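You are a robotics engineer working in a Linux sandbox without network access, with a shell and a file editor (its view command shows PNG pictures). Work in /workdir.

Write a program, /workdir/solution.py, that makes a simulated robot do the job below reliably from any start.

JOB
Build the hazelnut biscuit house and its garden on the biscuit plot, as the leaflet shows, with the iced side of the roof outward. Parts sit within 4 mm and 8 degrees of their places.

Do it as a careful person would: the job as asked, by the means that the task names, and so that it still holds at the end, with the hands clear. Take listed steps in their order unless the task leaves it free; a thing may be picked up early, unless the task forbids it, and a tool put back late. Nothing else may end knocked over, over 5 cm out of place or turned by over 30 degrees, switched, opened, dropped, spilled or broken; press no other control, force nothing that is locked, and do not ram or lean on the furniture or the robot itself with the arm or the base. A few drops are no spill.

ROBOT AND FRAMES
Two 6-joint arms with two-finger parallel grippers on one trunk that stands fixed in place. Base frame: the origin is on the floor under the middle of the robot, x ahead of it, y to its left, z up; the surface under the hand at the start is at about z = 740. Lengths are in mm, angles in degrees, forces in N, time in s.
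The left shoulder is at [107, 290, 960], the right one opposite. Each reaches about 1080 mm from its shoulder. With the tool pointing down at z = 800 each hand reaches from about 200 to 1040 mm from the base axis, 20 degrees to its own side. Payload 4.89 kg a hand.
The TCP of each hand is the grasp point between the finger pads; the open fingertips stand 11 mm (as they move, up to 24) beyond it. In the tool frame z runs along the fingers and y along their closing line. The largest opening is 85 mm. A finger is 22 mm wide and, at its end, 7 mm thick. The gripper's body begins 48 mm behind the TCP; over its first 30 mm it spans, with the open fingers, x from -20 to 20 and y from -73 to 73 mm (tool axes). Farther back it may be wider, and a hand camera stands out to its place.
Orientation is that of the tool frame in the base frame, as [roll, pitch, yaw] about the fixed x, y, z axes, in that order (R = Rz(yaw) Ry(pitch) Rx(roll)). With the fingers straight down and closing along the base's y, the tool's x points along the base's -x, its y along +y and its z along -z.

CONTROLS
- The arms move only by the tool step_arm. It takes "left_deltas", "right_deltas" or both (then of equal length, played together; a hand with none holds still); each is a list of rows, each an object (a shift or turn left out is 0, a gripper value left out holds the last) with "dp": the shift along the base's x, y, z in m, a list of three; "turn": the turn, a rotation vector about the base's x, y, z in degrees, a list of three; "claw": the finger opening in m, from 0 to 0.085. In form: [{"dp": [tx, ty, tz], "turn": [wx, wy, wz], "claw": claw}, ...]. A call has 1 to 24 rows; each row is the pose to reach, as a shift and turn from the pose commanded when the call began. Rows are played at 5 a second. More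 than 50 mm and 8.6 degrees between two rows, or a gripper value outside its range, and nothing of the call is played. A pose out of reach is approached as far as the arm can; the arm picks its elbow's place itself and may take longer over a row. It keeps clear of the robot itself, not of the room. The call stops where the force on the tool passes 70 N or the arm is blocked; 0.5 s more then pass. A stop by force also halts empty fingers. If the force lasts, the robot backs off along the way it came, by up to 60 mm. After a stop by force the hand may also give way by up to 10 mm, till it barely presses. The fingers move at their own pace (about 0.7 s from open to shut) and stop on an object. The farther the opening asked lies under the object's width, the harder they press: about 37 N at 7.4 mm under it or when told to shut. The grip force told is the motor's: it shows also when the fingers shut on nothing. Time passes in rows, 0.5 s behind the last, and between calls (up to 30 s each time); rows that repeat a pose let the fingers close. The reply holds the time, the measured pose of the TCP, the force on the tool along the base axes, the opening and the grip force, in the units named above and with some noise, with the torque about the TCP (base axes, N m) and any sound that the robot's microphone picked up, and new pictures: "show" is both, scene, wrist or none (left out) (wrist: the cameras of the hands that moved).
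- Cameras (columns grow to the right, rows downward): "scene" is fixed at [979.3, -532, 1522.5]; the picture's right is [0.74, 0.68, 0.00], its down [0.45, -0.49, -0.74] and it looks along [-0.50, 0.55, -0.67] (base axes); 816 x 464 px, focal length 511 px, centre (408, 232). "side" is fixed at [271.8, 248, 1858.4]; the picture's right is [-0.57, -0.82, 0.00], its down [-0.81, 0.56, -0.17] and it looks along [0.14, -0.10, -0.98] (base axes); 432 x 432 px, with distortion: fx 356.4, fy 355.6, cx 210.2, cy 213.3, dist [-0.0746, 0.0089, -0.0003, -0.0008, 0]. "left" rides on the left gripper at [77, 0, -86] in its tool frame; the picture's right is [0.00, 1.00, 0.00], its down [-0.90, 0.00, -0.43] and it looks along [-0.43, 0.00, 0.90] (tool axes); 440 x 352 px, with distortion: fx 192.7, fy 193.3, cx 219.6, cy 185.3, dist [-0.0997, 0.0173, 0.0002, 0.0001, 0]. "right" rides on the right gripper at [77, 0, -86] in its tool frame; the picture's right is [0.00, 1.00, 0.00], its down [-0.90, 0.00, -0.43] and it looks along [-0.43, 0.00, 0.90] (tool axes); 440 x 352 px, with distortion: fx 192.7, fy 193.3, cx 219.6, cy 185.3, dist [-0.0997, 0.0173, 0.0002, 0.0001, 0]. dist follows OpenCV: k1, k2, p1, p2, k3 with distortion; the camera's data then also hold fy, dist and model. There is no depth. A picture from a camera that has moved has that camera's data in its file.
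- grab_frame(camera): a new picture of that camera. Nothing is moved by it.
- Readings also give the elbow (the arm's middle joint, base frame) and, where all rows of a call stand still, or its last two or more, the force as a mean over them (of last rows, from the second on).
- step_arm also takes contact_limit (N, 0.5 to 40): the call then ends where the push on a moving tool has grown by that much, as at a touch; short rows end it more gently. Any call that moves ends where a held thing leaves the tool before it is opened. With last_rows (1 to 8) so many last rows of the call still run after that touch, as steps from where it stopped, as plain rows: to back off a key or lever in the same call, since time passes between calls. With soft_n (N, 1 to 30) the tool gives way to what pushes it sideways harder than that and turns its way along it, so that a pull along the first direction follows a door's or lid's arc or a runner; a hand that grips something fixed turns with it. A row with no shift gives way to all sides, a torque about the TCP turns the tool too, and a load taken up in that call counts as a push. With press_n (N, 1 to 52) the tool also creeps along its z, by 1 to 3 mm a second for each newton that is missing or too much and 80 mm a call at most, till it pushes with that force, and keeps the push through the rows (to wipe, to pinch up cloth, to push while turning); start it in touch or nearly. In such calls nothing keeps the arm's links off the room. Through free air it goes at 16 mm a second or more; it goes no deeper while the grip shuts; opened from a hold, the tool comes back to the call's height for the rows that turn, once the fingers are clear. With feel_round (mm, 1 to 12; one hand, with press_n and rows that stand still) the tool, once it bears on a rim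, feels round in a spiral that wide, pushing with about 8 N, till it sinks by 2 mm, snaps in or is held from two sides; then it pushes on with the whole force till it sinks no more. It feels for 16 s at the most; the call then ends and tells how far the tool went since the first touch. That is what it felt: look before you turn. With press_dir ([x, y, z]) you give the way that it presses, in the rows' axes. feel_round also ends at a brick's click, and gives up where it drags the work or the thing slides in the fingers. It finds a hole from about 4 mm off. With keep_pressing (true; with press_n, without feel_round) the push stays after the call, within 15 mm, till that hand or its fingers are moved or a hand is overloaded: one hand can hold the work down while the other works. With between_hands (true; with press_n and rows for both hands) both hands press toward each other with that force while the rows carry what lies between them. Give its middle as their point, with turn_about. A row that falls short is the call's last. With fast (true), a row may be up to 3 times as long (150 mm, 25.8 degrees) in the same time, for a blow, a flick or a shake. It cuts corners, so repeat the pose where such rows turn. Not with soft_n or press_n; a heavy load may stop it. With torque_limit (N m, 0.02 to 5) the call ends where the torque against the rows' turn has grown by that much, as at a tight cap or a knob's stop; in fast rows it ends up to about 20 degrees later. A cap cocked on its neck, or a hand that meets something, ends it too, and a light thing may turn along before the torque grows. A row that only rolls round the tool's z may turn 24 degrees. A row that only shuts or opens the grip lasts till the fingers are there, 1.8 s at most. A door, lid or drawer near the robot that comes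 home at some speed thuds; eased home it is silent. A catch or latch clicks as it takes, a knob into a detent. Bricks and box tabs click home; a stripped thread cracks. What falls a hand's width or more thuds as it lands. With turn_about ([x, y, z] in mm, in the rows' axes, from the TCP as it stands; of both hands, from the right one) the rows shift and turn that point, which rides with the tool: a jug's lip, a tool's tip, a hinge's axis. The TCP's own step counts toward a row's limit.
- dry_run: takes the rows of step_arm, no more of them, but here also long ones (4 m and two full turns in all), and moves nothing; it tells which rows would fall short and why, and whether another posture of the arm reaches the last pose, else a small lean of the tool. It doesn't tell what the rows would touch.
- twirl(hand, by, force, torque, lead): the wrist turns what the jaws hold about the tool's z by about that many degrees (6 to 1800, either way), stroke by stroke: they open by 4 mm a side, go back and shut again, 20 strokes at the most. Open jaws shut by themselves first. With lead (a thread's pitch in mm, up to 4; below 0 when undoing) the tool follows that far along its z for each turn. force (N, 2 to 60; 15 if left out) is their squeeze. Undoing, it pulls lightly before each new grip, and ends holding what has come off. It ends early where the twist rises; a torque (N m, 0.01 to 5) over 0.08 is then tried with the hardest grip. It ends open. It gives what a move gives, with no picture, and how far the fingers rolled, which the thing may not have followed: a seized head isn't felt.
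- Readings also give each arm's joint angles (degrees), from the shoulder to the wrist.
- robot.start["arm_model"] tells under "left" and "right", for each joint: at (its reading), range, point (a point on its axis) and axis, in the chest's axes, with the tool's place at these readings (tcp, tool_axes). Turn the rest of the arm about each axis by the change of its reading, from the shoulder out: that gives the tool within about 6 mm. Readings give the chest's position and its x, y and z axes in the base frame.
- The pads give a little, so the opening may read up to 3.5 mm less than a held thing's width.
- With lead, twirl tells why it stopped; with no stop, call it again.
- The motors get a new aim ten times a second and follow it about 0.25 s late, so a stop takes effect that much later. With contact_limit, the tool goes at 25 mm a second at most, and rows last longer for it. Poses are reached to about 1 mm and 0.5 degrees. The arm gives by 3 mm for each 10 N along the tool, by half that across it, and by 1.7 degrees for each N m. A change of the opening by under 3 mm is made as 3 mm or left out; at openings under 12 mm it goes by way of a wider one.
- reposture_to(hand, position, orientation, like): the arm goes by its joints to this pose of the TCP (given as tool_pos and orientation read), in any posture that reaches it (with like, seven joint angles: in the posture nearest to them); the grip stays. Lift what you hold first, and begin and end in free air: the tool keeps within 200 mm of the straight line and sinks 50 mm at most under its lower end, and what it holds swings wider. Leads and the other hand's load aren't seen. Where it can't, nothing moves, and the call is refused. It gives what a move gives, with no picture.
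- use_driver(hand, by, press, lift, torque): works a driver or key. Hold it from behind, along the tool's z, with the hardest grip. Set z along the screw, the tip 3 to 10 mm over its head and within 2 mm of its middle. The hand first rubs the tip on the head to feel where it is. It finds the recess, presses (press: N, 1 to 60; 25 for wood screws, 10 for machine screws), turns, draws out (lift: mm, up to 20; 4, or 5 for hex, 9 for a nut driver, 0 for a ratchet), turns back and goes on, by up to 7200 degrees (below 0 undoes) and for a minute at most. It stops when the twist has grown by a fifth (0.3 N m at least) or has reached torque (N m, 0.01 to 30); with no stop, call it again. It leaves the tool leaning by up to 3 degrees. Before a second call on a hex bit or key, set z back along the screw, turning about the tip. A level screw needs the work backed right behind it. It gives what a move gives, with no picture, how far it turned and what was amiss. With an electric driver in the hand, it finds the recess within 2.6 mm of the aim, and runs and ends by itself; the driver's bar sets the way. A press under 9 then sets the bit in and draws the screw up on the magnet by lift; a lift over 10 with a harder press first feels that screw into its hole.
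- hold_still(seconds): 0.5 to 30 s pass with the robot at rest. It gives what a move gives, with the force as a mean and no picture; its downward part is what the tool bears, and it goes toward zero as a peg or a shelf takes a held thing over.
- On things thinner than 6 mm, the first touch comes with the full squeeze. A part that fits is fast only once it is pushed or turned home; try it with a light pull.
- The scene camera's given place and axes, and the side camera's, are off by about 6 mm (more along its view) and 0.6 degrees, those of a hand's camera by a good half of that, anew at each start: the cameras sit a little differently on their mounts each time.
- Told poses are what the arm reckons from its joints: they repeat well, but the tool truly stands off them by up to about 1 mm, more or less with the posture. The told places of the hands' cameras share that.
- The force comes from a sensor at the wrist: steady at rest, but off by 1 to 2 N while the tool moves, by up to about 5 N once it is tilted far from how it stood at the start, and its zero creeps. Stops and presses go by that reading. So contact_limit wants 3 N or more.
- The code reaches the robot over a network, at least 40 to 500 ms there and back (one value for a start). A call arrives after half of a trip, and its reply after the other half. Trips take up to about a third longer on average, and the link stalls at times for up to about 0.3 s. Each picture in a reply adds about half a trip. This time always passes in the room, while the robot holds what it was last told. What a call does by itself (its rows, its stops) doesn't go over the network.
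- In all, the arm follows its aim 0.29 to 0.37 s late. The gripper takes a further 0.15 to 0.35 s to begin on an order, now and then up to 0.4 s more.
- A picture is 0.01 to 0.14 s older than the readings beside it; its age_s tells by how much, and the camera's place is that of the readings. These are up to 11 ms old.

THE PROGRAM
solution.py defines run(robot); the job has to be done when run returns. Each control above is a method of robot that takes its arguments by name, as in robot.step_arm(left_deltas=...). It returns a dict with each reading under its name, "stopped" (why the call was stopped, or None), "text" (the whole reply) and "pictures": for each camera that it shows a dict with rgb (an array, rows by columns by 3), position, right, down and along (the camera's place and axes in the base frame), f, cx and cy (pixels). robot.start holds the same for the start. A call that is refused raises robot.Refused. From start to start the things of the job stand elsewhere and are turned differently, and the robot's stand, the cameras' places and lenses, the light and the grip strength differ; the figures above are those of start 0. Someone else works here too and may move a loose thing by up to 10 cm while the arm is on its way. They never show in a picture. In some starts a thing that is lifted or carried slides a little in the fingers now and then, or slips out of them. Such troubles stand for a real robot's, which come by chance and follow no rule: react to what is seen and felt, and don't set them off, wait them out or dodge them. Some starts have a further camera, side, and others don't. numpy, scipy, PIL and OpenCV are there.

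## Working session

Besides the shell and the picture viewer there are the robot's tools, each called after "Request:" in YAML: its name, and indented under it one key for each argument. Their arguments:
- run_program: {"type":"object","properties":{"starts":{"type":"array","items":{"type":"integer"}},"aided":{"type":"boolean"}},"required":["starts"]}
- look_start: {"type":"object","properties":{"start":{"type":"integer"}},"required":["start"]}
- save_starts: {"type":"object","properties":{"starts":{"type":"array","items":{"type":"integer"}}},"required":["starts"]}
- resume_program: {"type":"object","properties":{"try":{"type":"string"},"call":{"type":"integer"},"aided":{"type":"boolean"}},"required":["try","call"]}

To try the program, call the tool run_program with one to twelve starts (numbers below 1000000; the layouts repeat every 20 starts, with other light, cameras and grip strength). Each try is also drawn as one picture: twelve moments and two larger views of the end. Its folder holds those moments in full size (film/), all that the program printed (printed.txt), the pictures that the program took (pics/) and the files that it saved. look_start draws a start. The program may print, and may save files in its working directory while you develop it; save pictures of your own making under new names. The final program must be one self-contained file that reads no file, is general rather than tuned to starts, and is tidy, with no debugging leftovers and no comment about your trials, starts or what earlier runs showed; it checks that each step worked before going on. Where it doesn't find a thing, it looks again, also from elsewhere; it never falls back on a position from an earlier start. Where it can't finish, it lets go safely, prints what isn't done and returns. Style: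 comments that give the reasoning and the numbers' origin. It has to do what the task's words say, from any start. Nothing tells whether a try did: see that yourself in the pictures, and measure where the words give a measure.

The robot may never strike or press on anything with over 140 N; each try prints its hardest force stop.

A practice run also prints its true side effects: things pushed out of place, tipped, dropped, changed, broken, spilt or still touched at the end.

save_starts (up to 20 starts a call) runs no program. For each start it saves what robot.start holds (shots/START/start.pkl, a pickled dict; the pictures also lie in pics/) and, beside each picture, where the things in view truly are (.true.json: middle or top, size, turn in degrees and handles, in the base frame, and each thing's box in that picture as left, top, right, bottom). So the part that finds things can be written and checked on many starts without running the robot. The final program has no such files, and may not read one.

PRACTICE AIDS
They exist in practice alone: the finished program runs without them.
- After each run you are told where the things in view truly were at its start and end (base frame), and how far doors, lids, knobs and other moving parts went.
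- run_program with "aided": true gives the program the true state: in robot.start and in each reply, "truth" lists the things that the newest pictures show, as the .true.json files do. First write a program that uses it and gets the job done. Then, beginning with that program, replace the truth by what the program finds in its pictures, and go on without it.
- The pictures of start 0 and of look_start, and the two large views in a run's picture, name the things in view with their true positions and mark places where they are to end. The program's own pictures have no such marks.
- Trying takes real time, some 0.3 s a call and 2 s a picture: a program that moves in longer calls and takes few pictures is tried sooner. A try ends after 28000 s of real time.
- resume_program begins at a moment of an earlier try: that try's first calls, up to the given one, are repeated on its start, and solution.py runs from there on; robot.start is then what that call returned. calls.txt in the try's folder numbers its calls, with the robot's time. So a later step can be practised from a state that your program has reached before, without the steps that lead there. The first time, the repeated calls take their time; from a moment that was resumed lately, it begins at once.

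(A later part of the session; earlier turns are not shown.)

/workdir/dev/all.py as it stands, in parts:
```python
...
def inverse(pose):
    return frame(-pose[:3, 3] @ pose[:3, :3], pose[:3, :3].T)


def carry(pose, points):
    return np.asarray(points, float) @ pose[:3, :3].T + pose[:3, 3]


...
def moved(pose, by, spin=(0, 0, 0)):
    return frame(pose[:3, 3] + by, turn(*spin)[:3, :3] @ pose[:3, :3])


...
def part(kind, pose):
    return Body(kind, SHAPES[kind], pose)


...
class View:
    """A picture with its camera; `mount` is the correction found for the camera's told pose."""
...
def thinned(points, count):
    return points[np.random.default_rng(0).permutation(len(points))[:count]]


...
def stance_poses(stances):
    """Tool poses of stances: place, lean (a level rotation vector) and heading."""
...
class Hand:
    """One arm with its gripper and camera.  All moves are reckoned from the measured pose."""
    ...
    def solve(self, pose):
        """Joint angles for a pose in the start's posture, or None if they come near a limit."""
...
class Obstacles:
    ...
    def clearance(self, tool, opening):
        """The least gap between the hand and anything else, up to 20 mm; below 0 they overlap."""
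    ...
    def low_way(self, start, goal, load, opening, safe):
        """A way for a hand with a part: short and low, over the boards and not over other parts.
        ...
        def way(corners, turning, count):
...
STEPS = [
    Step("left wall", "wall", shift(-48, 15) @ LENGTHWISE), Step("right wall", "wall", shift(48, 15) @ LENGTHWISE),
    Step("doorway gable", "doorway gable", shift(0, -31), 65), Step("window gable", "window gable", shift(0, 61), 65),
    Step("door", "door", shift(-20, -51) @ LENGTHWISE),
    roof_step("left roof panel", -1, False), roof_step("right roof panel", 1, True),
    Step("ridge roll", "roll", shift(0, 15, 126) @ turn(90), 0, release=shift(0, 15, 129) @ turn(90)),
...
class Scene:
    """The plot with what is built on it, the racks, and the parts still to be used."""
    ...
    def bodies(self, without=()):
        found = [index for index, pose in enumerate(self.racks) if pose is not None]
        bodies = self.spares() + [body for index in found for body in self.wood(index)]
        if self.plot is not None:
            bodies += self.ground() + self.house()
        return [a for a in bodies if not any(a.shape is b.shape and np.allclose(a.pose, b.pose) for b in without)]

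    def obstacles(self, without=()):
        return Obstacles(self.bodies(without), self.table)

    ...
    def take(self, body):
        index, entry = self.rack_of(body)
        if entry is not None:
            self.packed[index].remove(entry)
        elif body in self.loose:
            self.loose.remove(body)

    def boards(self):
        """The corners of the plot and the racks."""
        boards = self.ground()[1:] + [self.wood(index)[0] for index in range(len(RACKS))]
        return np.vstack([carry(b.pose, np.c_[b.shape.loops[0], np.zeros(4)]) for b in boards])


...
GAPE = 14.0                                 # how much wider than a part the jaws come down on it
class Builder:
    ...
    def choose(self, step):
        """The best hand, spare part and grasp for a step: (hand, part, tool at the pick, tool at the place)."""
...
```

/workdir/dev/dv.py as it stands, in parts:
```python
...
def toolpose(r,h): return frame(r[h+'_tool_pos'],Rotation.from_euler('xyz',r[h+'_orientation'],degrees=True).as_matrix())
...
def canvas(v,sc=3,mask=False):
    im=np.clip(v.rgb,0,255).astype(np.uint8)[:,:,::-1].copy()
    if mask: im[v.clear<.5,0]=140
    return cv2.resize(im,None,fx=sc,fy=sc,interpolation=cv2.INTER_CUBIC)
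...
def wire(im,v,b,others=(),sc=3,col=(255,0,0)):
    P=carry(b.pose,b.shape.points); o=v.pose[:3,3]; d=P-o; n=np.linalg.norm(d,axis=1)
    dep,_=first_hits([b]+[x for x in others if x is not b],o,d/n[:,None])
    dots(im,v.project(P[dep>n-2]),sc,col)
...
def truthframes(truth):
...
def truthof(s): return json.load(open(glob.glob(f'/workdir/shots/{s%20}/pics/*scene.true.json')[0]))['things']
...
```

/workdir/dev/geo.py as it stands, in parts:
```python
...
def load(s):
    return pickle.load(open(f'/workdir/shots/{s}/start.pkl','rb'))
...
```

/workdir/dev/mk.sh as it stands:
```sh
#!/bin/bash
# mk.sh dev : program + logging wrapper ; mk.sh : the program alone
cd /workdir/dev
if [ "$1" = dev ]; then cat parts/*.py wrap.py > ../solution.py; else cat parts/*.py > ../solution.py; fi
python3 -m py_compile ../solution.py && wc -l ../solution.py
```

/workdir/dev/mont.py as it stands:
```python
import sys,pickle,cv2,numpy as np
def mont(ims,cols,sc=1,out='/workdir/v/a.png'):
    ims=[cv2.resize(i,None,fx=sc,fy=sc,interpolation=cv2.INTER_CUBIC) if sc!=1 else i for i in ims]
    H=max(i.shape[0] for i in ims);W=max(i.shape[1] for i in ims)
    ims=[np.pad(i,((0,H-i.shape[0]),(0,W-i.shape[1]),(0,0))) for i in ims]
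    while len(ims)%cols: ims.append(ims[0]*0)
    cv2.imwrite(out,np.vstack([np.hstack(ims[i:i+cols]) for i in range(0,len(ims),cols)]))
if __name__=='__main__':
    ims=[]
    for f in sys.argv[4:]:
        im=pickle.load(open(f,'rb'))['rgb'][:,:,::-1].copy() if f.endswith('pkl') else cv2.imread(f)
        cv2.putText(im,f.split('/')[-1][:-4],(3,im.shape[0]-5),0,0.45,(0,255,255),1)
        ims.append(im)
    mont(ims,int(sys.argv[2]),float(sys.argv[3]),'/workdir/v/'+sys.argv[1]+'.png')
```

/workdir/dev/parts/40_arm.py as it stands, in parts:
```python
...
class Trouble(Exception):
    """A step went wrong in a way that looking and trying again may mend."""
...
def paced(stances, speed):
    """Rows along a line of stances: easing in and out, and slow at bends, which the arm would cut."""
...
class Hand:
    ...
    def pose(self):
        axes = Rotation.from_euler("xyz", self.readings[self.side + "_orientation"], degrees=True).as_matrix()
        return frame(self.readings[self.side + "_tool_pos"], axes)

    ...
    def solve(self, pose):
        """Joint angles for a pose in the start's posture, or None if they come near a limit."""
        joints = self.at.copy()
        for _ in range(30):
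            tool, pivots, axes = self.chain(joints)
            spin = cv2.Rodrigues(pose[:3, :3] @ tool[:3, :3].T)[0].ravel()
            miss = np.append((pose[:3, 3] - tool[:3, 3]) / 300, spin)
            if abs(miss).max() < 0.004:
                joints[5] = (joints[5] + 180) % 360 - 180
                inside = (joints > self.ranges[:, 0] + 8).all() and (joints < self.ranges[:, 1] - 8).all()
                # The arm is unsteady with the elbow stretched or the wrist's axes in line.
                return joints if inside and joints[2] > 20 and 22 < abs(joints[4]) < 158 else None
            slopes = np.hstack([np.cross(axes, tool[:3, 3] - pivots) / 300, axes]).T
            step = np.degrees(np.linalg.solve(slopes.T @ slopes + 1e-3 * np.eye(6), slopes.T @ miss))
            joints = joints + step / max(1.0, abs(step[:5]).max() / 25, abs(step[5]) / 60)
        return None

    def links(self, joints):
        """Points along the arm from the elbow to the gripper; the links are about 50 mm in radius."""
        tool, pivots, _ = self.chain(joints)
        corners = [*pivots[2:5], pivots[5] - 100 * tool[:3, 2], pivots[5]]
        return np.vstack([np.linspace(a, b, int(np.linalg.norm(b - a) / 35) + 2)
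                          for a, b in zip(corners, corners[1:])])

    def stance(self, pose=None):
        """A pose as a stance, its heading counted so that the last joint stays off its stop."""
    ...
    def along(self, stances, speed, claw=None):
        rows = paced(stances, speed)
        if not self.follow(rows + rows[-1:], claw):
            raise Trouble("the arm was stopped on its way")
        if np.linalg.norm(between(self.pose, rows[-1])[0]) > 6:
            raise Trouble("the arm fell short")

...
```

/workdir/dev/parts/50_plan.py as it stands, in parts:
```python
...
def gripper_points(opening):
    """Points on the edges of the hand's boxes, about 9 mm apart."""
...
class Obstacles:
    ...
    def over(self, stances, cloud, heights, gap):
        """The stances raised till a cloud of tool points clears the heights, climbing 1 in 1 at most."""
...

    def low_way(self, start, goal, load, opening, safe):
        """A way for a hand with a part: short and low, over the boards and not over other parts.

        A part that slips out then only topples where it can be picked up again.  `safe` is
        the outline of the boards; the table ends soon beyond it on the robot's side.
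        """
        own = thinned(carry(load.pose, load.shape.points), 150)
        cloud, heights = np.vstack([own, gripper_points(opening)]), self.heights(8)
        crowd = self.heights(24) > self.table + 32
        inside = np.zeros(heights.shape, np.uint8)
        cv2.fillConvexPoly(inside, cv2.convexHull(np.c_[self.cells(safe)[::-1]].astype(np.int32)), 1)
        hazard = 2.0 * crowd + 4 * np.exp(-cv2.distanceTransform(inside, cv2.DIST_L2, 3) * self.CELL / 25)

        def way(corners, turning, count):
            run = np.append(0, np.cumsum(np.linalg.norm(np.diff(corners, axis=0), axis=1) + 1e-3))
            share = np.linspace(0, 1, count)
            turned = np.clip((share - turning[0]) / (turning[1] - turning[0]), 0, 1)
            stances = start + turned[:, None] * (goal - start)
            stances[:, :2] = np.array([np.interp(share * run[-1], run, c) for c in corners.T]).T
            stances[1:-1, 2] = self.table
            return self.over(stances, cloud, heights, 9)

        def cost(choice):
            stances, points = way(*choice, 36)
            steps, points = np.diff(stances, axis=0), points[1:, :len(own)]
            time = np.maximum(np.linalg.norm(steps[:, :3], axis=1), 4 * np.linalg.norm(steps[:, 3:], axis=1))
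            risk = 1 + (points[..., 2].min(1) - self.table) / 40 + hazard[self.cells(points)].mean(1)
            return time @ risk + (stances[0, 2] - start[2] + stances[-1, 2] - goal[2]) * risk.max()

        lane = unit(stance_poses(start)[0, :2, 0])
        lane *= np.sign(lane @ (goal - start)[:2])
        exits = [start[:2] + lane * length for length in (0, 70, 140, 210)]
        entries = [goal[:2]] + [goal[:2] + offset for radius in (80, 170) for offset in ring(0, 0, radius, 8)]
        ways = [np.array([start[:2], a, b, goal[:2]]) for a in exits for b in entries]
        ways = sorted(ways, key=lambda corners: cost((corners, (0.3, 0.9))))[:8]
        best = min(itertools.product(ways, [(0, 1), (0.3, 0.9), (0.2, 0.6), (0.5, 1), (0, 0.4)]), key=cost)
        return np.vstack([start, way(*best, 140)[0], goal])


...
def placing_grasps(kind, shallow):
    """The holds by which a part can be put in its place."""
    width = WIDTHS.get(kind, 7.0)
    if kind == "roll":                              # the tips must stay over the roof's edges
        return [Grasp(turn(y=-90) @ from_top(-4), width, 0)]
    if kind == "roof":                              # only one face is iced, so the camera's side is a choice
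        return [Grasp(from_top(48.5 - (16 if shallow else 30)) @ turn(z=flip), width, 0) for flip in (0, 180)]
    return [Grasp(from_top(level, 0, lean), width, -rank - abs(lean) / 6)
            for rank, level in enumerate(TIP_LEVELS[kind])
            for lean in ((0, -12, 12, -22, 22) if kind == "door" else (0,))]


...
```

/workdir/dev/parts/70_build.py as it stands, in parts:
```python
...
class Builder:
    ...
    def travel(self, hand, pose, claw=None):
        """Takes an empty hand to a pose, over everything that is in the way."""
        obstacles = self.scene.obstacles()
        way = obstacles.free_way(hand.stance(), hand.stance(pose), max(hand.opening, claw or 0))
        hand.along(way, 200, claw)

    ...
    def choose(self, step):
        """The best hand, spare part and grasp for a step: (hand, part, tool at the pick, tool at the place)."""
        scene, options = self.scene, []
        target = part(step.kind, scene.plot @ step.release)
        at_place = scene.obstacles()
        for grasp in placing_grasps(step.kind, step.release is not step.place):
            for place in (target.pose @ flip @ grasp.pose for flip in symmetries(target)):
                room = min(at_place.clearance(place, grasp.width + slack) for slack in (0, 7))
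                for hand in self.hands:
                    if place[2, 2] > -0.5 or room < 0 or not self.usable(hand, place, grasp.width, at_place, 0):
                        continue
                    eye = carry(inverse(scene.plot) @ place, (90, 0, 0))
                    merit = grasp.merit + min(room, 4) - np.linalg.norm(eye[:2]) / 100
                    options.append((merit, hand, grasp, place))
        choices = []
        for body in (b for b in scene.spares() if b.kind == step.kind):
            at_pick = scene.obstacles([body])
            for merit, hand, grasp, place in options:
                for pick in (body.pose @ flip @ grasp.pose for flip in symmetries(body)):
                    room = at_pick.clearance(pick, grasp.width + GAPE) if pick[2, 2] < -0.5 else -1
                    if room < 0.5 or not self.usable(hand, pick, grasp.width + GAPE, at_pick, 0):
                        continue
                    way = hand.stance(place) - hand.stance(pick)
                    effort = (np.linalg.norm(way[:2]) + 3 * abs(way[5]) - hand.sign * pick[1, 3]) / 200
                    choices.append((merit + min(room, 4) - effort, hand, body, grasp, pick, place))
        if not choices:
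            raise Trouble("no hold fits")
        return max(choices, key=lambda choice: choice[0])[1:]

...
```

```bash
cd /workdir/dev; tail -3 /tmp/a.txt | cut -c1-170; tail -3 /tmp/b.txt | cut -c1-170; cat > t9.py <<'E'
from dv import *
class R: pass
st=pickle.load(open(f'/workdir/shots/1/start.pkl','rb')); r=R(); r.start=st
h=Hand(r,'left',dict(st)); print(h.ranges.T)
h.ranges[:,0]-=50; h.ranges[:,1]+=50
for s in ([321,355,784,0,0,-90],[321,465,802,0,0,-90],[321,465,802,0,0,90],[372,465,802,0,0,-90],[280,420,780,0,0,0],[321,355,900,0,0,-90],[450,50,877,0,45,0],[450,50,877,0,-45,0],[450,50,877,45,0,0],[450,50,877,-45,0,0]):
    print(s,h.solve(stance_poses(s)[0]))
E
python3 t9.py
```

```text
  right front fence  l merit -1.0 pick [523. 235. 794.   0.  -0. -90.] place [ 508. -113.  796.    0.   -0.  -92.] room 13.6 4.4 top 822 rows 21 t 0.2 0.2
  left gate post     l merit -1.0 pick [472. 365. 802.   0.  -0.   0.] place [512.  -3. 804.   0.  -0.  -2.] room 20.0 2.1 top 830 rows 21 t 0.3 0.2
  right gate post    l merit -1.0 pick [421. 365. 802.   0.  -0.   0.] place [510. -54. 804.   0.  -0.  -2.] room 20.0 2.0 top 830 rows 26 t 0.2 0.2
  right front fence  l merit -1.0 pick [523. 235. 794.   0.  -0. -90.] place [ 502. -111.  796.    0.   -0.  -89.] room 13.6 4.4 top 853 rows 21 t 0.2 0.2
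  left gate post     l merit -1.0 pick [472. 365. 802.   0.  -0.   0.] place [501.   0. 804.   0.  -0.   1.] room 20.0 2.1 top 830 rows 21 t 0.3 0.2
  right gate post    l merit -1.0 pick [421. 365. 802.   0.  -0.   0.] place [501. -52. 804.   0.  -0.   1.] room 20.0 2.0 top 830 rows 27 t 0.2 0.2
[[-170.  -95.    2.  -66. -170. -175.]
 [ 170.  112.  164.  273.  170.  175.]]
[321, 355, 784, 0, 0, -90] [ -15.9    -3.59  159.55  155.96   90.   -105.9 ]
[321, 465, 802, 0, 0, -90] [ -40.23  -10.49  158.91  148.41   90.   -130.23]
[321, 465, 802, 0, 0, 90] [-40.2  -10.48 158.91 148.43  90.    49.81]
[372, 465, 802, 0, 0, -90] [ -33.38   -1.09  151.58  150.48   90.   -123.38]
[280, 420, 780, 0, 0, 0] [-37.66 -13.99 167.37 153.37  89.98 -37.66]
[321, 355, 900, 0, 0, -90] [ -15.89  -29.88  148.28  118.4    89.99 -105.89]
[450, 50, 877, 0, 45, 0] [21.9  34.88 84.48 76.51 74.72 15.88]
[450, 50, 877, 0, -45, 0] [ 41.26  24.05 132.61 193.59 117.79  31.81]
[450, 50, 877, 45, 0, 0] [ 42.64  34.06  87.97  87.95 121.35  52.46]
[450, 50, 877, -45, 0, 0] [  9.23  16.02 133.32 158.47  45.63  12.97]
```

```bash
cd /workdir/dev; python3 - <<'E'
import re
p='parts/40_arm.py'; s=open(p).read()
s=s.replace("(joints > self.ranges[:, 0] + 8).all() and (joints < self.ranges[:, 1] - 8).all()","(joints > self.ranges[:, 0] + 2.5).all() and (joints < self.ranges[:, 1] - 2.5).all()").replace("joints[2] > 20 and","joints[2] > 10 and")
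open(p,'w').write(s)
E
cat > t8.py <<'E'
from dv import *
class R: pass
for s in [int(a) for a in sys.argv[1:]]:
    st=pickle.load(open(f'/workdir/shots/{s}/start.pkl','rb'))
    r=R(); r.start=st
    b=Builder(r); P,A,B=truthframes(truthof(s)); sc=b.scene; sc.plot=P; sc.racks=[A,B]
    print('start',s,P[:2,3],np.degrees(np.arctan2(P[1,0],P[0,0])).round())
    for step in STEPS:
        t=time.time()
        try: hand,body,grasp,pick,place=b.choose(step)
        except Trouble as e: print('  ',step.name,'TROUBLE',e); sc.built[step]=step.place; continue
        t1=time.time()-t
        o=sc.obstacles([body]); c1=o.clearance(pick,grasp.width+GAPE); c2=o.clearance(place,grasp.width+7)
        sc.take(body); load=part(step.kind,inverse(grasp.pose))
        out=sc.plot[:3,:3]@step.way_out
        try:
            t=time.time(); way=sc.obstacles().low_way(hand.stance(pick),hand.stance(moved(place,out*(step.entry+16))),load,grasp.width,sc.boards()); rows=paced(way,120)
        except Trouble as e: print('  ',step.name,'TROUBLE',e,hand.side,hand.solve(place)); sc.built[step]=step.place; continue
        js=[hand.solve(p) for p in rows]; bad=sum(j is None for j in js); js=np.array([j for j in js if j is not None])
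        print('  %-18s'%step.name,hand.side[0],'merit',round(grasp.merit,1),'pick',hand.stance(pick).round(),'place',hand.stance(place).round(),'room %.1f %.1f'%(c1,c2),'top %.0f rows %d'%(way[:,2].max(),len(rows)),'j3 %.0f %.0f j6 %.0f'%(js[:,2].min(),js[:,2].max(),abs(js[:,5]).max()),'WARN %d'%bad if bad or js[:,2].min()<30 or abs(js[:,5]).max()>165 else '')
        sc.built[step]=step.place
E
(python3 t8.py 0 1 2 3 4 5 6 7 8 9 > /tmp/a.txt &  python3 t8.py 10 11 12 13 14 15 16 17 18 19 > /tmp/b.txt; wait); cat /tmp/a.txt /tmp/b.txt | grep -E "start|TROUBLE|WARN" | tr -s ' '
```

```text
start 0 [512. -41.] 179.0
start 1 [471. 86.] -96.0
start 2 [635. -74.] 90.0
 door l merit -3.7 pick [522. 214. 792. -22. 0. 90.] place [695. -94. 795. 0. 22. -0.] room 9.5 3.5 top 924 rows 28 j3 12 127 j6 87 WARN 0
 right roof panel r merit 0 pick [ 571. -349. 854. 0. -0. 91.] place [620. -63. 899. 34. -0. 180.] room 20.0 0.5 top 915 rows 28 j3 102 118 j6 168 WARN 0
 left fir foot l merit -1.0 pick [675. 285. 796. 0. -0. -90.] place [ 575. -186. 800. 0. -0. -90.] room 3.0 3.3 top 919 rows 38 j3 18 100 j6 90 WARN 4
 left side fence l merit 0.0 pick [624. 285. 788. 0. -0. -90.] place [ 670. -206. 790. 0. -0. 0.] room 7.7 6.1 top 816 rows 32 j3 19 110 j6 90 WARN 5
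start 3 [515. -68.] -97.0
start 4 [536. -92.] -175.0
start 5 [687. -68.] -96.0
 right fir foot l merit -1.0 pick [725. 185. 796. 0. -0. -90.] place [ 735. -186. 800. 0. -0. -96.] room 3.0 3.3 top 949 rows 28 j3 21 86 j6 81 WARN 0
 right fir crown TROUBLE out of reach left [33.4 71.92 20.48 92.43 89.99 27.4 ]
 left side fence l merit 0.0 pick [674. 285. 788. 0. -0. -90.] place [ 666. 67. 790. 0. -0. -186.] room 7.7 6.1 top 827 rows 16 j3 86 101 j6 167 WARN 0
start 6 [497. 46.] -11.0
 left fir foot l merit -1.0 pick [583. 387. 796. 0. -0. -94.] place [ 399. 126. 800. 0. -0. -191.] room 3.0 3.3 top 846 rows 21 j3 119 141 j6 167 WARN 0
start 7 [518. -85.] -15.0
start 8 [590. 32.] -85.0
start 9 [498. -70.] -90.0
start 10 [481. -22.] -91.0
start 11 [611. -32.] -92.0
start 12 [667. -44.] 177.0
 left fir foot l merit -1.0 pick [725. 285. 796. 0. -0. -90.] place [ 776. -110. 800. 0. -0. -3.] room 3.0 3.3 top 864 rows 27 j3 28 91 j6 90 WARN 0
 left fir crown l merit 0.0 pick [776. 285. 822. 0. -0. -90.] place [ 776. -110. 834. 0. -0. -93.] room 20.0 3.1 top 906 rows 22 j3 23 80 j6 90 WARN 0
start 13 [613. -87.] -89.0
start 14 [548. 77.] -93.0
start 15 [487. -57.] -93.0
 right fir foot l merit -1.0 pick [575. 185. 796. 0. -0. -90.] place [ 541. -172. 800. 0. -0. -93.] room 3.0 3.3 top 870 rows 32 j3 21 112 j6 79 WARN 0
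start 16 [613. 38.] -86.0
start 17 [589. 93.] -89.0
 left side fence l merit 0.0 pick [573. 435. 788. 0. -0. -90.] place [ 552. 224. 790. 0. -0. -179.] room 7.7 6.1 top 816 rows 16 j3 118 134 j6 172 WARN 0
start 18 [489. 23.] 88.0
 left gate post l merit -1.0 pick [ 472. 415. 802. 0. -0. -135.] place [ 588. -6. 804. 0. -0. -182.] room 19.7 2.1 top 830 rows 25 j3 90 136 j6 171 WARN 6
 right gate post l merit -1.0 pick [ 421. 415. 802. 0. -0. -135.] place [ 590. 45. 804. 0. -0. -182.] room 20.0 2.0 top 830 rows 26 j3 89 144 j6 172 WARN 5
start 19 [601. -24.] -89.0
```

```bash
cd /workdir/dev; python3 - <<'E'
p='parts/40_arm.py'; s=open(p).read()
s=s.replace('''    def links(self, joints):''','''    def strain(self, *poses):
        """0 for poses in easy reach, more as the elbow stretches or the last joint nears its stop."""
        joints = [self.solve(pose) for pose in poses]
        if any(angles is None for angles in joints):
            return np.inf
        return max(max(40 - angles[2], 0) / 4 + max(abs(angles[5]) - 150, 0) / 4 for angles in joints)

    def links(self, joints):''')
open(p,'w').write(s)
p='parts/50_plan.py'; s=open(p).read()
s=s.replace('''def low_way(self, start, goal, load, opening, safe):''','''def low_way(self, hand, pose, safe):''')
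s=s.replace('''        own = thinned(carry(load.pose, load.shape.points), 150)
        cloud, heights = np.vstack([own, gripper_points(opening)]), self.heights(8)''','''        start, goal = hand.stance(), hand.stance(pose)
        own = thinned(carry(hand.load.pose, hand.load.shape.points), 150)
        cloud, heights = np.vstack([own, gripper_points(hand.opening)]), self.heights(8)''')
s=s.replace("return self.over(stances, cloud, heights, 9)","return self.over(stances, cloud, heights, 15)")
s=s.replace('''        ways = sorted(ways, key=lambda corners: cost((corners, (0.3, 0.9))))[:8]
        best = min(itertools.product(ways, [(0, 1), (0.3, 0.9), (0.2, 0.6), (0.5, 1), (0, 0.4)]), key=cost)
        return np.vstack([start, way(*best, 140)[0], goal])''','''        ways = sorted(ways, key=lambda corners: cost((corners, (0.3, 0.9))))[:7] + ways[:1]
        for choice in sorted(itertools.product(ways, [(0, 1), (0.3, 0.9), (0.2, 0.6), (0.5, 1), (0, 0.4)]), key=cost):
            stances = way(*choice, 140)[0]
            if hand.strain(*stance_poses(stances[::10])) < 6:
                return np.vstack([start, stances, goal])
        raise Trouble("there is no way within reach")''')
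s=s.replace('''for lean in ((0, -12, 12, -22, 22) if kind == "door" else (0,))]''','''for lean in ((0, -12, 12, -22, 22) if kind == "door" else (0, -12, 12))]''')
open(p,'w').write(s)
p='parts/70_build.py'; s=open(p).read()
s=s.replace('''                    eye = carry(inverse(scene.plot) @ place, (90, 0, 0))
                    merit = grasp.merit + min(room, 4) - np.linalg.norm(eye[:2]) / 100
                    options.append((merit, hand, grasp, place))''','''                    eye = carry(inverse(scene.plot) @ place, (90, 0, 0))
                    merit = (grasp.merit + min(room, 4) - np.linalg.norm(eye[:2]) / 100
                             - hand.strain(place, moved(place, (0, 0, step.entry + 40))))
                    if np.isfinite(merit):
                        options.append((merit, hand, grasp, place))''')
s=s.replace("choices.append((merit + min(room, 4) - effort, hand","choices.append((merit + min(room, 4) - effort - hand.strain(pick), hand")
s=s.replace('''        obstacles = self.scene.obstacles()
        hand.along(obstacles.low_way(hand.stance(), hand.stance(pose), hand.load, hand.opening,
                                     self.scene.boards()), 120)''','''        hand.along(self.scene.obstacles().low_way(hand, pose, self.scene.boards()), 120)''')
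open(p,'w').write(s)
p='t8.py'; s=open(p).read()
s=s.replace("way=sc.obstacles().low_way(hand.stance(pick),hand.stance(moved(place,out*(step.entry+16))),load,grasp.width,sc.boards())","put(hand,pick,grasp.width); hand.load=load; way=sc.obstacles().low_way(hand,moved(place,out*(step.entry+16)),sc.boards())")
s=s.replace("class R: pass",'''class R: pass
def put(h,pose,w):
    j=np.zeros(7); j[h.real]=h.solve(pose)
    h.readings.update({h.side+'_tool_pos':pose[:3,3],h.side+'_orientation':Rotation.from_matrix(pose[:3,:3]).as_euler('xyz',degrees=True),h.side+'_gripper_width':w,h.side+'_joint angles':j})''')
s=s.replace("'WARN %d'%bad if","'t %.1f'%t1,'WARN %d'%bad if")
open(p,'w').write(s)
E
(python3 t8.py 0 1 2 3 4 5 6 7 8 9 > /tmp/a.txt &  python3 t8.py 10 11 12 13 14 15 16 17 18 19 > /tmp/b.txt; wait); cat /tmp/a.txt /tmp/b.txt | grep -E "TROUBLE|WARN" | tr -s ' '; sed -n 102,121p /tmp/a.txt | tr -s ' '
```

```text
 left gate post l merit -1.0 pick [ 522. 315. 802. 0. -0. -135.] place [ 735. -100. 804. 0. -0. -180.] room 19.7 2.1 top 860 rows 26 j3 47 127 j6 167 t 2.7 WARN 0
 left fir foot l merit -1.0 pick [725. 285. 796. 0. -0. -90.] place [ 776. -110. 800. 0. -0. -3.] room 3.0 3.3 top 870 rows 27 j3 27 91 j6 90 t 0.6 WARN 0
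 right fir foot l merit -1.0 pick [575. 185. 796. 0. -0. -90.] place [ 541. -172. 800. 0. -0. -93.] room 3.0 3.3 top 876 rows 32 j3 21 112 j6 79 t 0.4 WARN 0
 left wall r merit 0.0 pick [ 520. -381. 810. 0. -0. -86.] place [707. -22. 812. 0. -0. -6.] room 8.2 20.0 top 838 rows 22 j3 73 128 j6 89 t 1.1 
 right wall r merit -1.0 pick [ 571. -378. 816. 0. -0. -86.] place [ 697. -117. 820. 0. -0. -6.] room 3.0 20.0 top 844 rows 18 j3 84 120 j6 76 t 0.5 
 doorway gable r merit 0.0 pick [ 723. -368. 852. 0. -0. -86.] place [656. -65. 864. 0. -0. -96.] room 6.4 20.0 top 946 rows 17 j3 81 92 j6 116 t 0.8 
 window gable r merit 0.0 pick [ 774. -365. 852. 0. -0. -86.] place [748. -74. 864. 0. -0. -96.] room 20.0 20.0 top 946 rows 17 j3 63 81 j6 113 t 0.8 
 door l merit -3.7 pick [572. 214. 792. -22. -0. -90.] place [629. -42. 795. -2. -22. -6.] room 9.5 3.5 top 929 rows 23 j3 91 119 j6 92 t 0.6 
 left roof panel r merit 0 pick [ 672. -371. 840. 0. -0. -86.] place [703. -62. 877. 45. -5. -6.] room 14.9 20.0 top 980 rows 23 j3 94 104 j6 78 t 0.1 
 right roof panel r merit 0 pick [ 622. -375. 854. 0. -0. 94.] place [701. -80. 899. -34. 4. -6.] room 20.0 0.5 top 917 rows 20 j3 57 110 j6 103 t 0.1 
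 ridge roll l merit 0 pick [521. 205. 784. 0. -0. -90.] place [702. -70. 910. -0. 0. -6.] room 12.9 3.6 top 926 rows 19 j3 55 122 j6 80 t 0.1 
 chimney r merit 0.0 pick [ 753. -467. 870. 0. -0. 4.] place [ 783. -110. 872. 0. -0. -6.] room 20.0 4.6 top 1002 rows 24 j3 53 85 j6 19 t 0.8 
 left fir foot l merit -1.0 pick [725. 285. 796. 0. -0. 90.] place [758. 37. 800. 0. -0. 84.] room 3.0 3.3 top 870 rows 20 j3 63 92 j6 103 t 0.7 
 right fir foot r merit -3.0 pick [725. 180. 796. 12. 0. -90.] place [ 734. -191. 799. 12. -1. -96.] room 3.0 12.8 top 955 rows 28 j3 44 102 j6 121 t 0.4 
 left fir crown l merit 0.0 pick [776. 285. 822. 0. -0. -90.] place [758. 37. 834. 0. -0. -6.] room 20.0 3.1 top 896 rows 19 j3 60 83 j6 90 t 0.9 
 right fir crown l merit -3.0 pick [776. 190. 824. -12. -0. -90.] place [ 730. -185. 836. -1. -12. -6.] room 20.0 5.3 top 984 rows 25 j3 40 83 j6 86 t 0.5 
 left side fence l merit 0.0 pick [674. 285. 788. 0. -0. -90.] place [666. 67. 790. 0. -0. -6.] room 7.7 6.1 top 823 rows 16 j3 75 101 j6 90 t 2.1 
 right side fence l merit 0.0 pick [623. 285. 788. 0. -0. -90.] place [ 638. -196. 790. 0. -0. -186.] room 7.7 6.1 top 873 rows 29 j3 50 110 j6 148 t 1.6 
 left front fence l merit -1.0 pick [623. 185. 794. 0. -0. 90.] place [596. 27. 796. 0. -0. 84.] room 13.6 4.4 top 822 rows 9 j3 94 104 j6 109 t 0.8 
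 right front fence l merit -1.0 pick [674. 185. 794. 0. -0. -90.] place [ 579. -142. 796. 0. -0. -96.] room 13.6 4.4 top 846 rows 23 j3 72 105 j6 81 t 0.4 
 left gate post l merit -2.0 pick [567. 315. 793. 0. -12. 0.] place [585. -31. 796. -1. -12. -6.] room 11.0 5.5 top 822 rows 21 j3 96 128 j6 26 t 2.6 
 right gate post l merit -3.0 pick [ 517. 311. 801. 8. -8. -135.] place [ 581. -87. 804. 8. -9. -141.] room 18.6 8.6 top 843 rows 22 j3 82 132 j6 134 t 1.4 
start 6 [497. 46.] -11.0
```

```bash
cd /workdir/dev; ./mk.sh dev
```

```text
1382 ../solution.py
```

Request:
run_program:
  starts: [0,3,9,11]
  aided: true

```text
start 0: the program ran to its end; ended at 62 s after 34 calls; force stops 0; side effects: none; picture: runs/010_start0/film.png
truly, at the start (base frame, mm): biscuit plot middle [512.0, -41.0, 750.0], turned 179.0 degrees; biscuit wall middle [382.0, -300.0, 785.0], turned -86.0 degrees; window gable middle [637.0, -284.0, 808.0], turned -86.0 degrees; roof panel middle [535.0, -291.0, 796.0], turned 70.0 degrees; fir tree foot middle [578.0, 338.0, 775.0], turned -91.0 degrees; fir tree crown middle [629.0, 336.0, 786.0], turned -91.0 degrees; gate post middle [426.0, 371.0, 776.0], turned -91.0 degrees; biscuit wall middle [433.0, -297.0, 785.0], turned -86.0 degrees; doorway gable middle [586.0, -287.0, 808.0], turned -86.0 degrees; roof panel middle [484.0, -294.0, 796.0], turned 70.0 degrees; fir tree foot middle [576.0, 238.0, 775.0], turned -91.0 degrees; fir tree crown middle [627.0, 237.0, 786.0], turned -91.0 degrees; gate post middle [375.0, 373.0, 776.0], turned -91.0 degrees; biscuit fence middle [527.0, 339.0, 768.0], turned -91.0 degrees; biscuit fence middle [525.0, 239.0, 768.0], turned -91.0 degrees; biscuit fence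 middle [476.0, 340.0, 768.0], turned -91.0 degrees
truly, at the end (base frame, mm): biscuit plot middle [512.0, -41.0, 750.0], turned 179.0 degrees; biscuit wall middle [382.0, -300.0, 785.0], turned -86.0 degrees; window gable middle [637.0, -284.0, 808.0], turned -86.0 degrees; roof panel middle [535.0, -291.0, 796.0], turned 70.0 degrees; fir tree foot middle [578.0, 338.0, 775.0], turned -91.0 degrees; fir tree crown middle [629.0, 336.0, 786.0], turned -91.0 degrees; gate post middle [426.0, 371.0, 776.0], turned -91.0 degrees; biscuit wall middle [433.0, -297.0, 785.0], turned -86.0 degrees; doorway gable middle [586.0, -287.0, 808.0], turned -86.0 degrees; roof panel middle [484.0, -294.0, 796.0], turned 70.0 degrees; fir tree foot middle [576.0, 238.0, 775.0], turned -91.0 degrees; fir tree crown middle [627.0, 237.0, 786.0], turned -91.0 degrees; gate post middle [375.0, 373.0, 776.0], turned -91.0 degrees; biscuit fence middle [527.0, 339.0, 768.0], turned -91.0 degrees; biscuit fence middle [525.0, 239.0, 768.0], turned -91.0 degrees; biscuit fence middle [476.0, 340.0, 768.0], turned -91.0 degrees
EXC at None st recent call last):
  File "solution.py", line 1378, in run
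    try: _run(Proxy(robot))
         ~~~~^^^^^^^^^^^^^^
  File "solution.py", line 1326, in run
    builder.survey()
    ~~~~~~~~~~~~~~^^
  File "solution.py", line 1159, in survey
    self.survey_rack(hand, self.hands.index(hand))
    ~~~~~~~~~~~~~~~~^^^^^^^^^^^^^^^^^^^^^^^^^^^^^^
  File "solution.py", line 1193, in survey_rack
    raise Trouble("the roof's iced side is not seen")
<run_path>.Trouble: the roof's iced side is not seen

start 3: the program ran to its end; ended at 76 s after 34 calls; force stops 0; side effects: none; picture: runs/010_start3/film.png
truly, at the start (base frame, mm): biscuit plot middle [515.0, -68.0, 750.0], turned -97.0 degrees; biscuit wall middle [370.0, -409.0, 785.0], turned -82.0 degrees; window gable middle [623.0, -375.0, 808.0], turned -82.0 degrees; roof panel middle [521.0, -389.0, 796.0], turned 74.0 degrees; fir tree foot middle [575.0, 285.0, 775.0], turned -90.0 degrees; fir tree crown middle [626.0, 285.0, 786.0], turned -90.0 degrees; gate post middle [422.0, 315.0, 776.0], turned -90.0 degrees; biscuit wall middle [420.0, -402.0, 785.0], turned -82.0 degrees; doorway gable middle [572.0, -382.0, 808.0], turned -82.0 degrees; roof panel middle [471.0, -395.0, 796.0], turned 74.0 degrees; fir tree foot middle [575.0, 185.0, 775.0], turned -90.0 degrees; fir tree crown middle [626.0, 185.0, 786.0], turned -90.0 degrees; gate post middle [371.0, 315.0, 776.0], turned -90.0 degrees; biscuit fence middle [524.0, 285.0, 768.0], turned -90.0 degrees; biscuit fence middle [524.0, 185.0, 768.0], turned -90.0 degrees; biscuit fence middle [473.0, 285.0, 768.0], turned -90.0 degrees
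truly, at the end (base frame, mm): biscuit plot middle [515.0, -68.0, 750.0], turned -97.0 degrees; biscuit wall middle [370.0, -409.0, 785.0], turned -82.0 degrees; window gable middle [623.0, -375.0, 808.0], turned -82.0 degrees; roof panel middle [521.0, -389.0, 796.0], turned 74.0 degrees; fir tree foot middle [575.0, 285.0, 775.0], turned -90.0 degrees; fir tree crown middle [626.0, 285.0, 786.0], turned -90.0 degrees; gate post middle [422.0, 315.0, 776.0], turned -90.0 degrees; biscuit wall middle [420.0, -402.0, 785.0], turned -82.0 degrees; doorway gable middle [572.0, -382.0, 808.0], turned -82.0 degrees; roof panel middle [471.0, -395.0, 796.0], turned 74.0 degrees; fir tree foot middle [575.0, 185.0, 775.0], turned -90.0 degrees; fir tree crown middle [626.0, 185.0, 786.0], turned -90.0 degrees; gate post middle [371.0, 315.0, 776.0], turned -90.0 degrees; biscuit fence middle [524.0, 285.0, 768.0], turned -90.0 degrees; biscuit fence middle [524.0, 185.0, 768.0], turned -90.0 degrees; biscuit fence middle [473.0, 285.0, 768.0], turned -90.0 degrees
EXC at None st recent call last):
  File "solution.py", line 1378, in run
    try: _run(Proxy(robot))
         ~~~~^^^^^^^^^^^^^^
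  File "solution.py", line 1326, in run
    builder.survey()
    ~~~~~~~~~~~~~~^^
  File "solution.py", line 1159, in survey
    self.survey_rack(hand, self.hands.index(hand))
    ~~~~~~~~~~~~~~~~^^^^^^^^^^^^^^^^^^^^^^^^^^^^^^
  File "solution.py", line 1193, in survey_rack
    raise Trouble("the roof's iced side is not seen")
<run_path>.Trouble: the roof's iced side is not seen

start 9: the program ran to its end; ended at 62 s after 34 calls; force stops 0; side effects: none; picture: runs/010_start9/film.png
truly, at the start (base frame, mm): biscuit plot middle [498.0, -70.0, 750.0], turned -90.0 degrees; biscuit wall middle [369.0, -391.0, 785.0], turned -89.0 degrees; window gable middle [624.0, -385.0, 808.0], turned -89.0 degrees; roof panel middle [522.0, -387.0, 796.0], turned 68.0 degrees; fir tree foot middle [574.0, 285.0, 775.0], turned -90.0 degrees; fir tree crown middle [625.0, 285.0, 786.0], turned -90.0 degrees; gate post middle [421.0, 315.0, 776.0], turned -90.0 degrees; biscuit wall middle [420.0, -389.0, 785.0], turned -89.0 degrees; doorway gable middle [573.0, -386.0, 808.0], turned -89.0 degrees; roof panel middle [471.0, -388.0, 796.0], turned 68.0 degrees; fir tree foot middle [574.0, 185.0, 775.0], turned -90.0 degrees; fir tree crown middle [625.0, 185.0, 786.0], turned -90.0 degrees; gate post middle [370.0, 315.0, 776.0], turned -90.0 degrees; biscuit fence middle [523.0, 285.0, 768.0], turned -90.0 degrees; biscuit fence middle [523.0, 185.0, 768.0], turned -90.0 degrees; biscuit fence middle [472.0, 285.0, 768.0], turned -90.0 degrees
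truly, at the end (base frame, mm): biscuit plot middle [498.0, -70.0, 750.0], turned -90.0 degrees; biscuit wall middle [369.0, -391.0, 785.0], turned -89.0 degrees; window gable middle [624.0, -385.0, 808.0], turned -89.0 degrees; roof panel middle [522.0, -387.0, 796.0], turned 68.0 degrees; fir tree foot middle [574.0, 285.0, 775.0], turned -90.0 degrees; fir tree crown middle [625.0, 285.0, 786.0], turned -90.0 degrees; gate post middle [421.0, 315.0, 776.0], turned -90.0 degrees; biscuit wall middle [420.0, -389.0, 785.0], turned -89.0 degrees; doorway gable middle [573.0, -386.0, 808.0], turned -89.0 degrees; roof panel middle [471.0, -388.0, 796.0], turned 68.0 degrees; fir tree foot middle [574.0, 185.0, 775.0], turned -90.0 degrees; fir tree crown middle [625.0, 185.0, 786.0], turned -90.0 degrees; gate post middle [370.0, 315.0, 776.0], turned -90.0 degrees; biscuit fence middle [523.0, 285.0, 768.0], turned -90.0 degrees; biscuit fence middle [523.0, 185.0, 768.0], turned -90.0 degrees; biscuit fence middle [472.0, 285.0, 768.0], turned -90.0 degrees
EXC at None st recent call last):
  File "solution.py", line 1378, in run
    try: _run(Proxy(robot))
         ~~~~^^^^^^^^^^^^^^
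  File "solution.py", line 1326, in run
    builder.survey()
    ~~~~~~~~~~~~~~^^
  File "solution.py", line 1159, in survey
    self.survey_rack(hand, self.hands.index(hand))
    ~~~~~~~~~~~~~~~~^^^^^^^^^^^^^^^^^^^^^^^^^^^^^^
  File "solution.py", line 1193, in survey_rack
    raise Trouble("the roof's iced side is not seen")
<run_path>.Trouble: the roof's iced side is not seen

start 11: the program ran to its end; ended at 73 s after 34 calls; force stops 0; side effects: none; picture: runs/010_start11/film.png
truly, at the start (base frame, mm): biscuit plot middle [611.0, -32.0, 750.0], turned -92.0 degrees; biscuit wall middle [420.0, -333.0, 785.0], turned -86.0 degrees; window gable middle [674.0, -314.0, 808.0], turned -86.0 degrees; roof panel middle [572.0, -322.0, 796.0], turned 71.0 degrees; fir tree foot middle [625.0, 335.0, 775.0], turned -90.0 degrees; fir tree crown middle [676.0, 335.0, 786.0], turned -90.0 degrees; gate post middle [472.0, 365.0, 776.0], turned -90.0 degrees; biscuit wall middle [470.0, -330.0, 785.0], turned -86.0 degrees; doorway gable middle [623.0, -318.0, 808.0], turned -86.0 degrees; roof panel middle [521.0, -326.0, 796.0], turned 71.0 degrees; fir tree foot middle [625.0, 235.0, 775.0], turned -90.0 degrees; fir tree crown middle [676.0, 235.0, 786.0], turned -90.0 degrees; gate post middle [421.0, 365.0, 776.0], turned -90.0 degrees; biscuit fence middle [574.0, 335.0, 768.0], turned -90.0 degrees; biscuit fence middle [574.0, 235.0, 768.0], turned -90.0 degrees; biscuit fence middle [523.0, 335.0, 768.0], turned -90.0 degrees
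truly, at the end (base frame, mm): biscuit plot middle [611.0, -32.0, 750.0], turned -92.0 degrees; biscuit wall middle [420.0, -333.0, 785.0], turned -86.0 degrees; window gable middle [674.0, -314.0, 808.0], turned -86.0 degrees; roof panel middle [572.0, -322.0, 796.0], turned 71.0 degrees; fir tree foot middle [625.0, 335.0, 775.0], turned -90.0 degrees; fir tree crown middle [676.0, 335.0, 786.0], turned -90.0 degrees; gate post middle [472.0, 365.0, 776.0], turned -90.0 degrees; biscuit wall middle [470.0, -330.0, 785.0], turned -86.0 degrees; doorway gable middle [623.0, -318.0, 808.0], turned -86.0 degrees; roof panel middle [521.0, -326.0, 796.0], turned 71.0 degrees; fir tree foot middle [625.0, 235.0, 775.0], turned -90.0 degrees; fir tree crown middle [676.0, 235.0, 786.0], turned -90.0 degrees; gate post middle [421.0, 365.0, 776.0], turned -90.0 degrees; biscuit fence middle [574.0, 335.0, 768.0], turned -90.0 degrees; biscuit fence middle [574.0, 235.0, 768.0], turned -90.0 degrees; biscuit fence middle [523.0, 335.0, 768.0], turned -90.0 degrees
EXC at None st recent call last):
  File "solution.py", line 1378, in run
    try: _run(Proxy(robot))
         ~~~~^^^^^^^^^^^^^^
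  File "solution.py", line 1326, in run
    builder.survey()
    ~~~~~~~~~~~~~~^^
  File "solution.py", line 1159, in survey
    self.survey_rack(hand, self.hands.index(hand))
    ~~~~~~~~~~~~~~~~^^^^^^^^^^^^^^^^^^^^^^^^^^^^^^
  File "solution.py", line 1193, in survey_rack
    raise Trouble("the roof's iced side is not seen")
<run_path>.Trouble: the roof's iced side is not seen
```

```bash
cd /workdir/dev; cat >> dv.py <<'E'
class Ev:
    """recorded pictures of a run with the builder's state"""
    def __init__(s,run):
        d=pickle.load(open(glob.glob(f'/workdir/runs/{run}/events.pkl')[0],'rb')); s.ev=d['events']; s.start=d['start']
    def view(s,i,mount=None):
        e=s.ev[i]; p=dict(e['picture']); p['rgb']=cv2.imdecode(np.frombuffer(p['rgb'],np.uint8),1); h=e['cam']; r=e['readings']
        if h not in('left','right'): return View(p)
        k=int(h=='left')
        v=View(p,e['state']['mounts'][k] if mount is None else mount,[(toolpose(r,h),r[h+'_gripper_width'])],e['state']['tints'][k]); v.tool=toolpose(r,h); v.hand=h
        ld=e['state']['loads'][k]; v.load=ld and part(ld[0],v.tool@ld[1]); v.truth=e['truth']; v.e=e
        return v
    def scene(s,i):
        st=s.ev[i]['state']; sc=Scene(); sc.level=st['level']; sc.plot=st['plot']; sc.racks=list(st['racks'])
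        sc.built={[x for x in STEPS if x.name==k][0]:v for k,v in st['built'].items()}
        sc.packed=[[part(*x) for x in p] for p in st['packed']]; sc.loose=[part(*x) for x in st['loose']]
        return sc
    def draw(s,i,sc=2,wires=True,mask=False):
        v=s.view(i); im=canvas(v,sc,mask); bs=s.scene(i).bodies()+([v.load] if getattr(v,'load',None) else [])
        if wires:
            for b in bs:
                if b.kind not in('rack','board'): wire(im,v,b,bs,sc,(255,0,0))
        cv2.putText(im,f"{i} {s.ev[i]['step']} {s.ev[i]['by'][-3:-1]}",(5,18),0,.55,(0,0,255),2)
        return im
def sheet(ims,cols,name):
    h=max(i.shape[0] for i in ims); w=max(i.shape[1] for i in ims); rows=(len(ims)+cols-1)//cols
    out=np.zeros((rows*h,cols*w,3),np.uint8)
    for k,i in enumerate(ims): out[k//cols*h:k//cols*h+i.shape[0],k%cols*w:k%cols*w+i.shape[1]]=i
    cv2.imwrite(f'/workdir/v/{name}.png',out)
E
cat > show.py <<'E'
# show.py run cols scale wires(0/1) i j k ...
from dv import *
E=Ev(sys.argv[1]); sheet([E.draw(int(i),int(sys.argv[3]),int(sys.argv[4])) for i in sys.argv[5:]],int(sys.argv[2]),'a')
E
grep -v picture ../runs/010_start0/log.txt | cut -c1-200 | head -40; grep -hE "fit|icing" ../runs/010_start{3,9,11}/log.txt; python3 show.py 010_start0 2 2 0 6 7 14 15
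```

```text
    0.0    #1 r travel/along/follow 12 dp [-237.  -246.7  109.2]  -> [ 350.1 -430.5 1100.4] [-179.9    0.1  179.8] F [ 0.   1.4 -0.3] w 85.2 0.0  
    7.7    #2 l travel/along/follow 17 dp [ -67.29 -551.01 -152.34]  -> [515.8 -83.7 938.2] [180.    0.1  90.1] F [ 0.2  0.2 -0.1] w 85.2 0.1  
   11.8    #4 l travel/along/follow 11 dp [30.55 71.78 -9.8 ]  -> [546.4 -12.3 929.2] [-165.5   13.7  136.6] F [ 0.1 -1.   0.1] w 85.2 0.1  
   14.7    #6 l travel/along/follow 12 dp [-48.8  -29.77   3.51]  -> [498.1 -41.6 932.5] [ 179.9   20.4 -180. ] F [ 1.2 -0.5  1.1] w 85.2 0.0  
   17.9    #8 l travel/along/follow 5 dp [ 67.38  -0.47 -53.73]  -> [564.7 -42.5 878.8] [ 179.8   -0.1 -180. ] F [ 0.  -0.3  0.3] w 85.2 0.0  
   19.7    #10 l travel/along/follow 11 dp [-18.35 -29.73  49.6 ]  -> [546.7 -71.8 928.4] [ 165.9   13.7 -136.9] F [-0.2  0.7 -0.4] w 85.2 0.0  
   22.7    #12 l travel/along/follow 11 dp [-30.79  71.46   9.86]  -> [515.7  -0.6 937.8] [179.7   0.4 -90. ] F [ 0.6 -0.5  0. ] w 85.2 0.1  
   25.9   fit ['run', 'survey'] plot 1 step [ 3.25 -0.53  3.27  0.03  0.01 -0.32] [ 0.07  2.86 -3.48  0.38  0.33 -0.05] sup 0.94 seen 2036
   25.9    #14 l travel/along/follow 18 dp [-60.91 292.15   8.99]  -> [454.9 291.3 946.7] [-178.7   31.9 -179.7] F [ 1.9 -0.7  1. ] w 85.2 0.1  
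   30.8    #16 l travel/along/follow 9 dp [145.    -4.93 -23.72]  -> [599.4 286.5 922.8] [ 179.3  -20.1 -179.9] F [-1.2  0.2 -0.7] w 85.2 0.0  
   33.4   fit ['run', 'survey'] roll 12 step [-1.75  1.08  1.33  0.    0.    0.63]  sup 0.80 seen 444
   33.4    #18 l travel/along/follow 11 dp [-249.4   143.5   177.03]  -> [ 350.1  430.4 1099.9] [-179.8   -0.1 -179.9] F [ 0.3  0.5 -0.5] w 85.2 0.1  
   37.0    #19 r travel/along/follow 14 dp [ 162.47  347.06 -158.86]  -> [512.3 -83.  940.9] [-180.     0.    90.4] F [-0.4  0.2 -0.4] w 85.2 0.0  
   40.5    #21 r travel/along/follow 11 dp [30.8  71.65 -9.23]  -> [543.  -12.2 931.8] [-165.7   13.9  136.7] F [0.  1.  0.4] w 85.2 0.0  
   43.5    #23 r travel/along/follow 12 dp [-48.64 -29.31   4.18]  -> [494.4 -40.7 936.6] [180.   19.8 179.8] F [1.5 0.7 0.1] w 85.2 0.1  
   46.6    #25 r travel/along/follow 5 dp [ 67.84  -0.81 -54.55]  -> [562.7 -41.6 881.5] [-179.8    0.2  179.9] F [-0.4  0.9 -0.2] w 85.2 0.0  
   48.4    #27 r travel/along/follow 11 dp [-19.6  -30.06  50.17]  -> [543.1 -71.7 931.8] [ 165.2   14.1 -136.8] F [ 0.6  0.4 -1.3] w 85.2 0.1  
   51.4    #29 r travel/along/follow 11 dp [-30.43  71.93   9.74]  -> [512.1  -0.  941.7] [-179.8   -0.1  -90. ] F [ 0.1  0.6 -0.6] w 85.2 0.1  
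   54.4   fit ['run', 'survey'] plot 1 step [ 1.52 -1.38 -0.02 -0.01  0.01  0.17] [ 0.61 -1.04 -5.4   0.26  0.02  0.04] sup 0.93 seen 2024
   54.4    #31 r travel/along/follow 18 dp [ -45.73 -297.79    1.32]  -> [ 466.3 -297.7  942.6] [177.9  31.9 179.7] F [1.5 0.5 0.1] w 85.2 0.0  
   59.2    #33 r travel/along/follow 9 dp [145.     8.63 -23.34]  -> [ 611.3 -289.1  919. ] [-178.5  -19.8  179.6] F [-0.6  0.8 -0.6] w 85.2 0.0  
   61.8   fit ['run', 'survey'] wall 7 step [-4.96  1.44  4.56  0.    0.    0.2 ]  sup 0.85 seen 722
   61.8   icing -0.28802351212343863
   61.8   icing None
   61.8 !!!!! TROUBLE the roof's iced side is not seen
   61.8 Traceback (most recent call last):
  File "solution.py", line 1378, in run
    try: _run(Proxy(robot))
         ~~~~^^^^^^^^^^^^^^
  File "solution.py", line 1326, in run
    builder.survey()
    ~~~~~~~~~~~~~~^^
  File "solution.py", line 1159, in survey
    self.survey_rack(hand, self.hands.index(hand))
    ~~~~~~~~~~~~~~~~^^^^^^^^^^^^^^^^^^^^^^^^^^^^^^
  File "solution.py", line 1193, in survey_rack
    raise Trouble("the roof's iced side is not seen")
<run_path>.Trouble: the roof's iced side is not seen

   30.4   fit ['run', 'survey'] plot 1 step [ 0.62  0.73  1.33  0.06 -0.07 -0.23] [ 3.31 -0.95  3.76 -0.46  0.13 -0.03] sup 0.93 seen 2012
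   39.6   fit ['run', 'survey'] roll 12 step [ 1.45  4.23 -0.38  0.    0.   -0.58]  sup 0.78 seen 442
   66.4   fit ['run', 'survey'] plot 1 step [-2.16 -0.59  0.01  0.03 -0.14  0.46] [ 0.74 -0.87 -1.79 -0.3   0.08 -0.21] sup 0.93 seen 2008
   75.6   fit ['run', 'survey'] wall 7 step [0.32 1.53 0.96 0.   0.   0.28]  sup 0.78 seen 659
   75.6   icing -0.3279451383786432
   75.6   icing None
   25.8   fit ['run', 'survey'] plot 1 step [-0.84 -5.16  1.   -0.03  0.06  0.22] [ 4.09 -0.79 -5.57  0.03  0.42  0.13] sup 0.94 seen 1946
   33.3   fit ['run', 'survey'] roll 12 step [-5.03  7.57  2.33  0.    0.   -0.16]  sup 0.81 seen 517
   54.4   fit ['run', 'survey'] plot 1 step [ 0.53  1.   -0.1  -0.08  0.03  0.02] [ 0.53 -3.15 -2.64  0.01 -0.   -0.25] sup 0.94 seen 2031
   61.7   fit ['run', 'survey'] wall 7 step [-2.89  0.68  2.1   0.    0.    0.42]  sup 0.86 seen 721
   61.7   icing -0.319617927994122
   61.7   icing None
   29.0   fit ['run', 'survey'] plot 1 step [-1.82 -0.26  2.55 -0.01 -0.03  0.03] [ 2.03  1.56 -1.66 -0.19 -0.01  0.02] sup 0.95 seen 2033
   37.8   fit ['run', 'survey'] roll 12 step [0.62 2.93 0.03 0.   0.   0.19]  sup 0.83 seen 445
   63.7   fit ['run', 'survey'] plot 1 step [-0.63  0.42 -0.48 -0.03 -0.09 -0.18] [ 1.76 -3.05 -0.33 -0.43  0.17 -0.  ] sup 0.94 seen 1990
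   72.5   fit ['run', 'survey'] wall 7 step [-0.86  3.35 -0.44  0.    0.    0.04]  sup 0.79 seen 633
   72.5   icing -0.29782023022287535
   72.5   icing None
```

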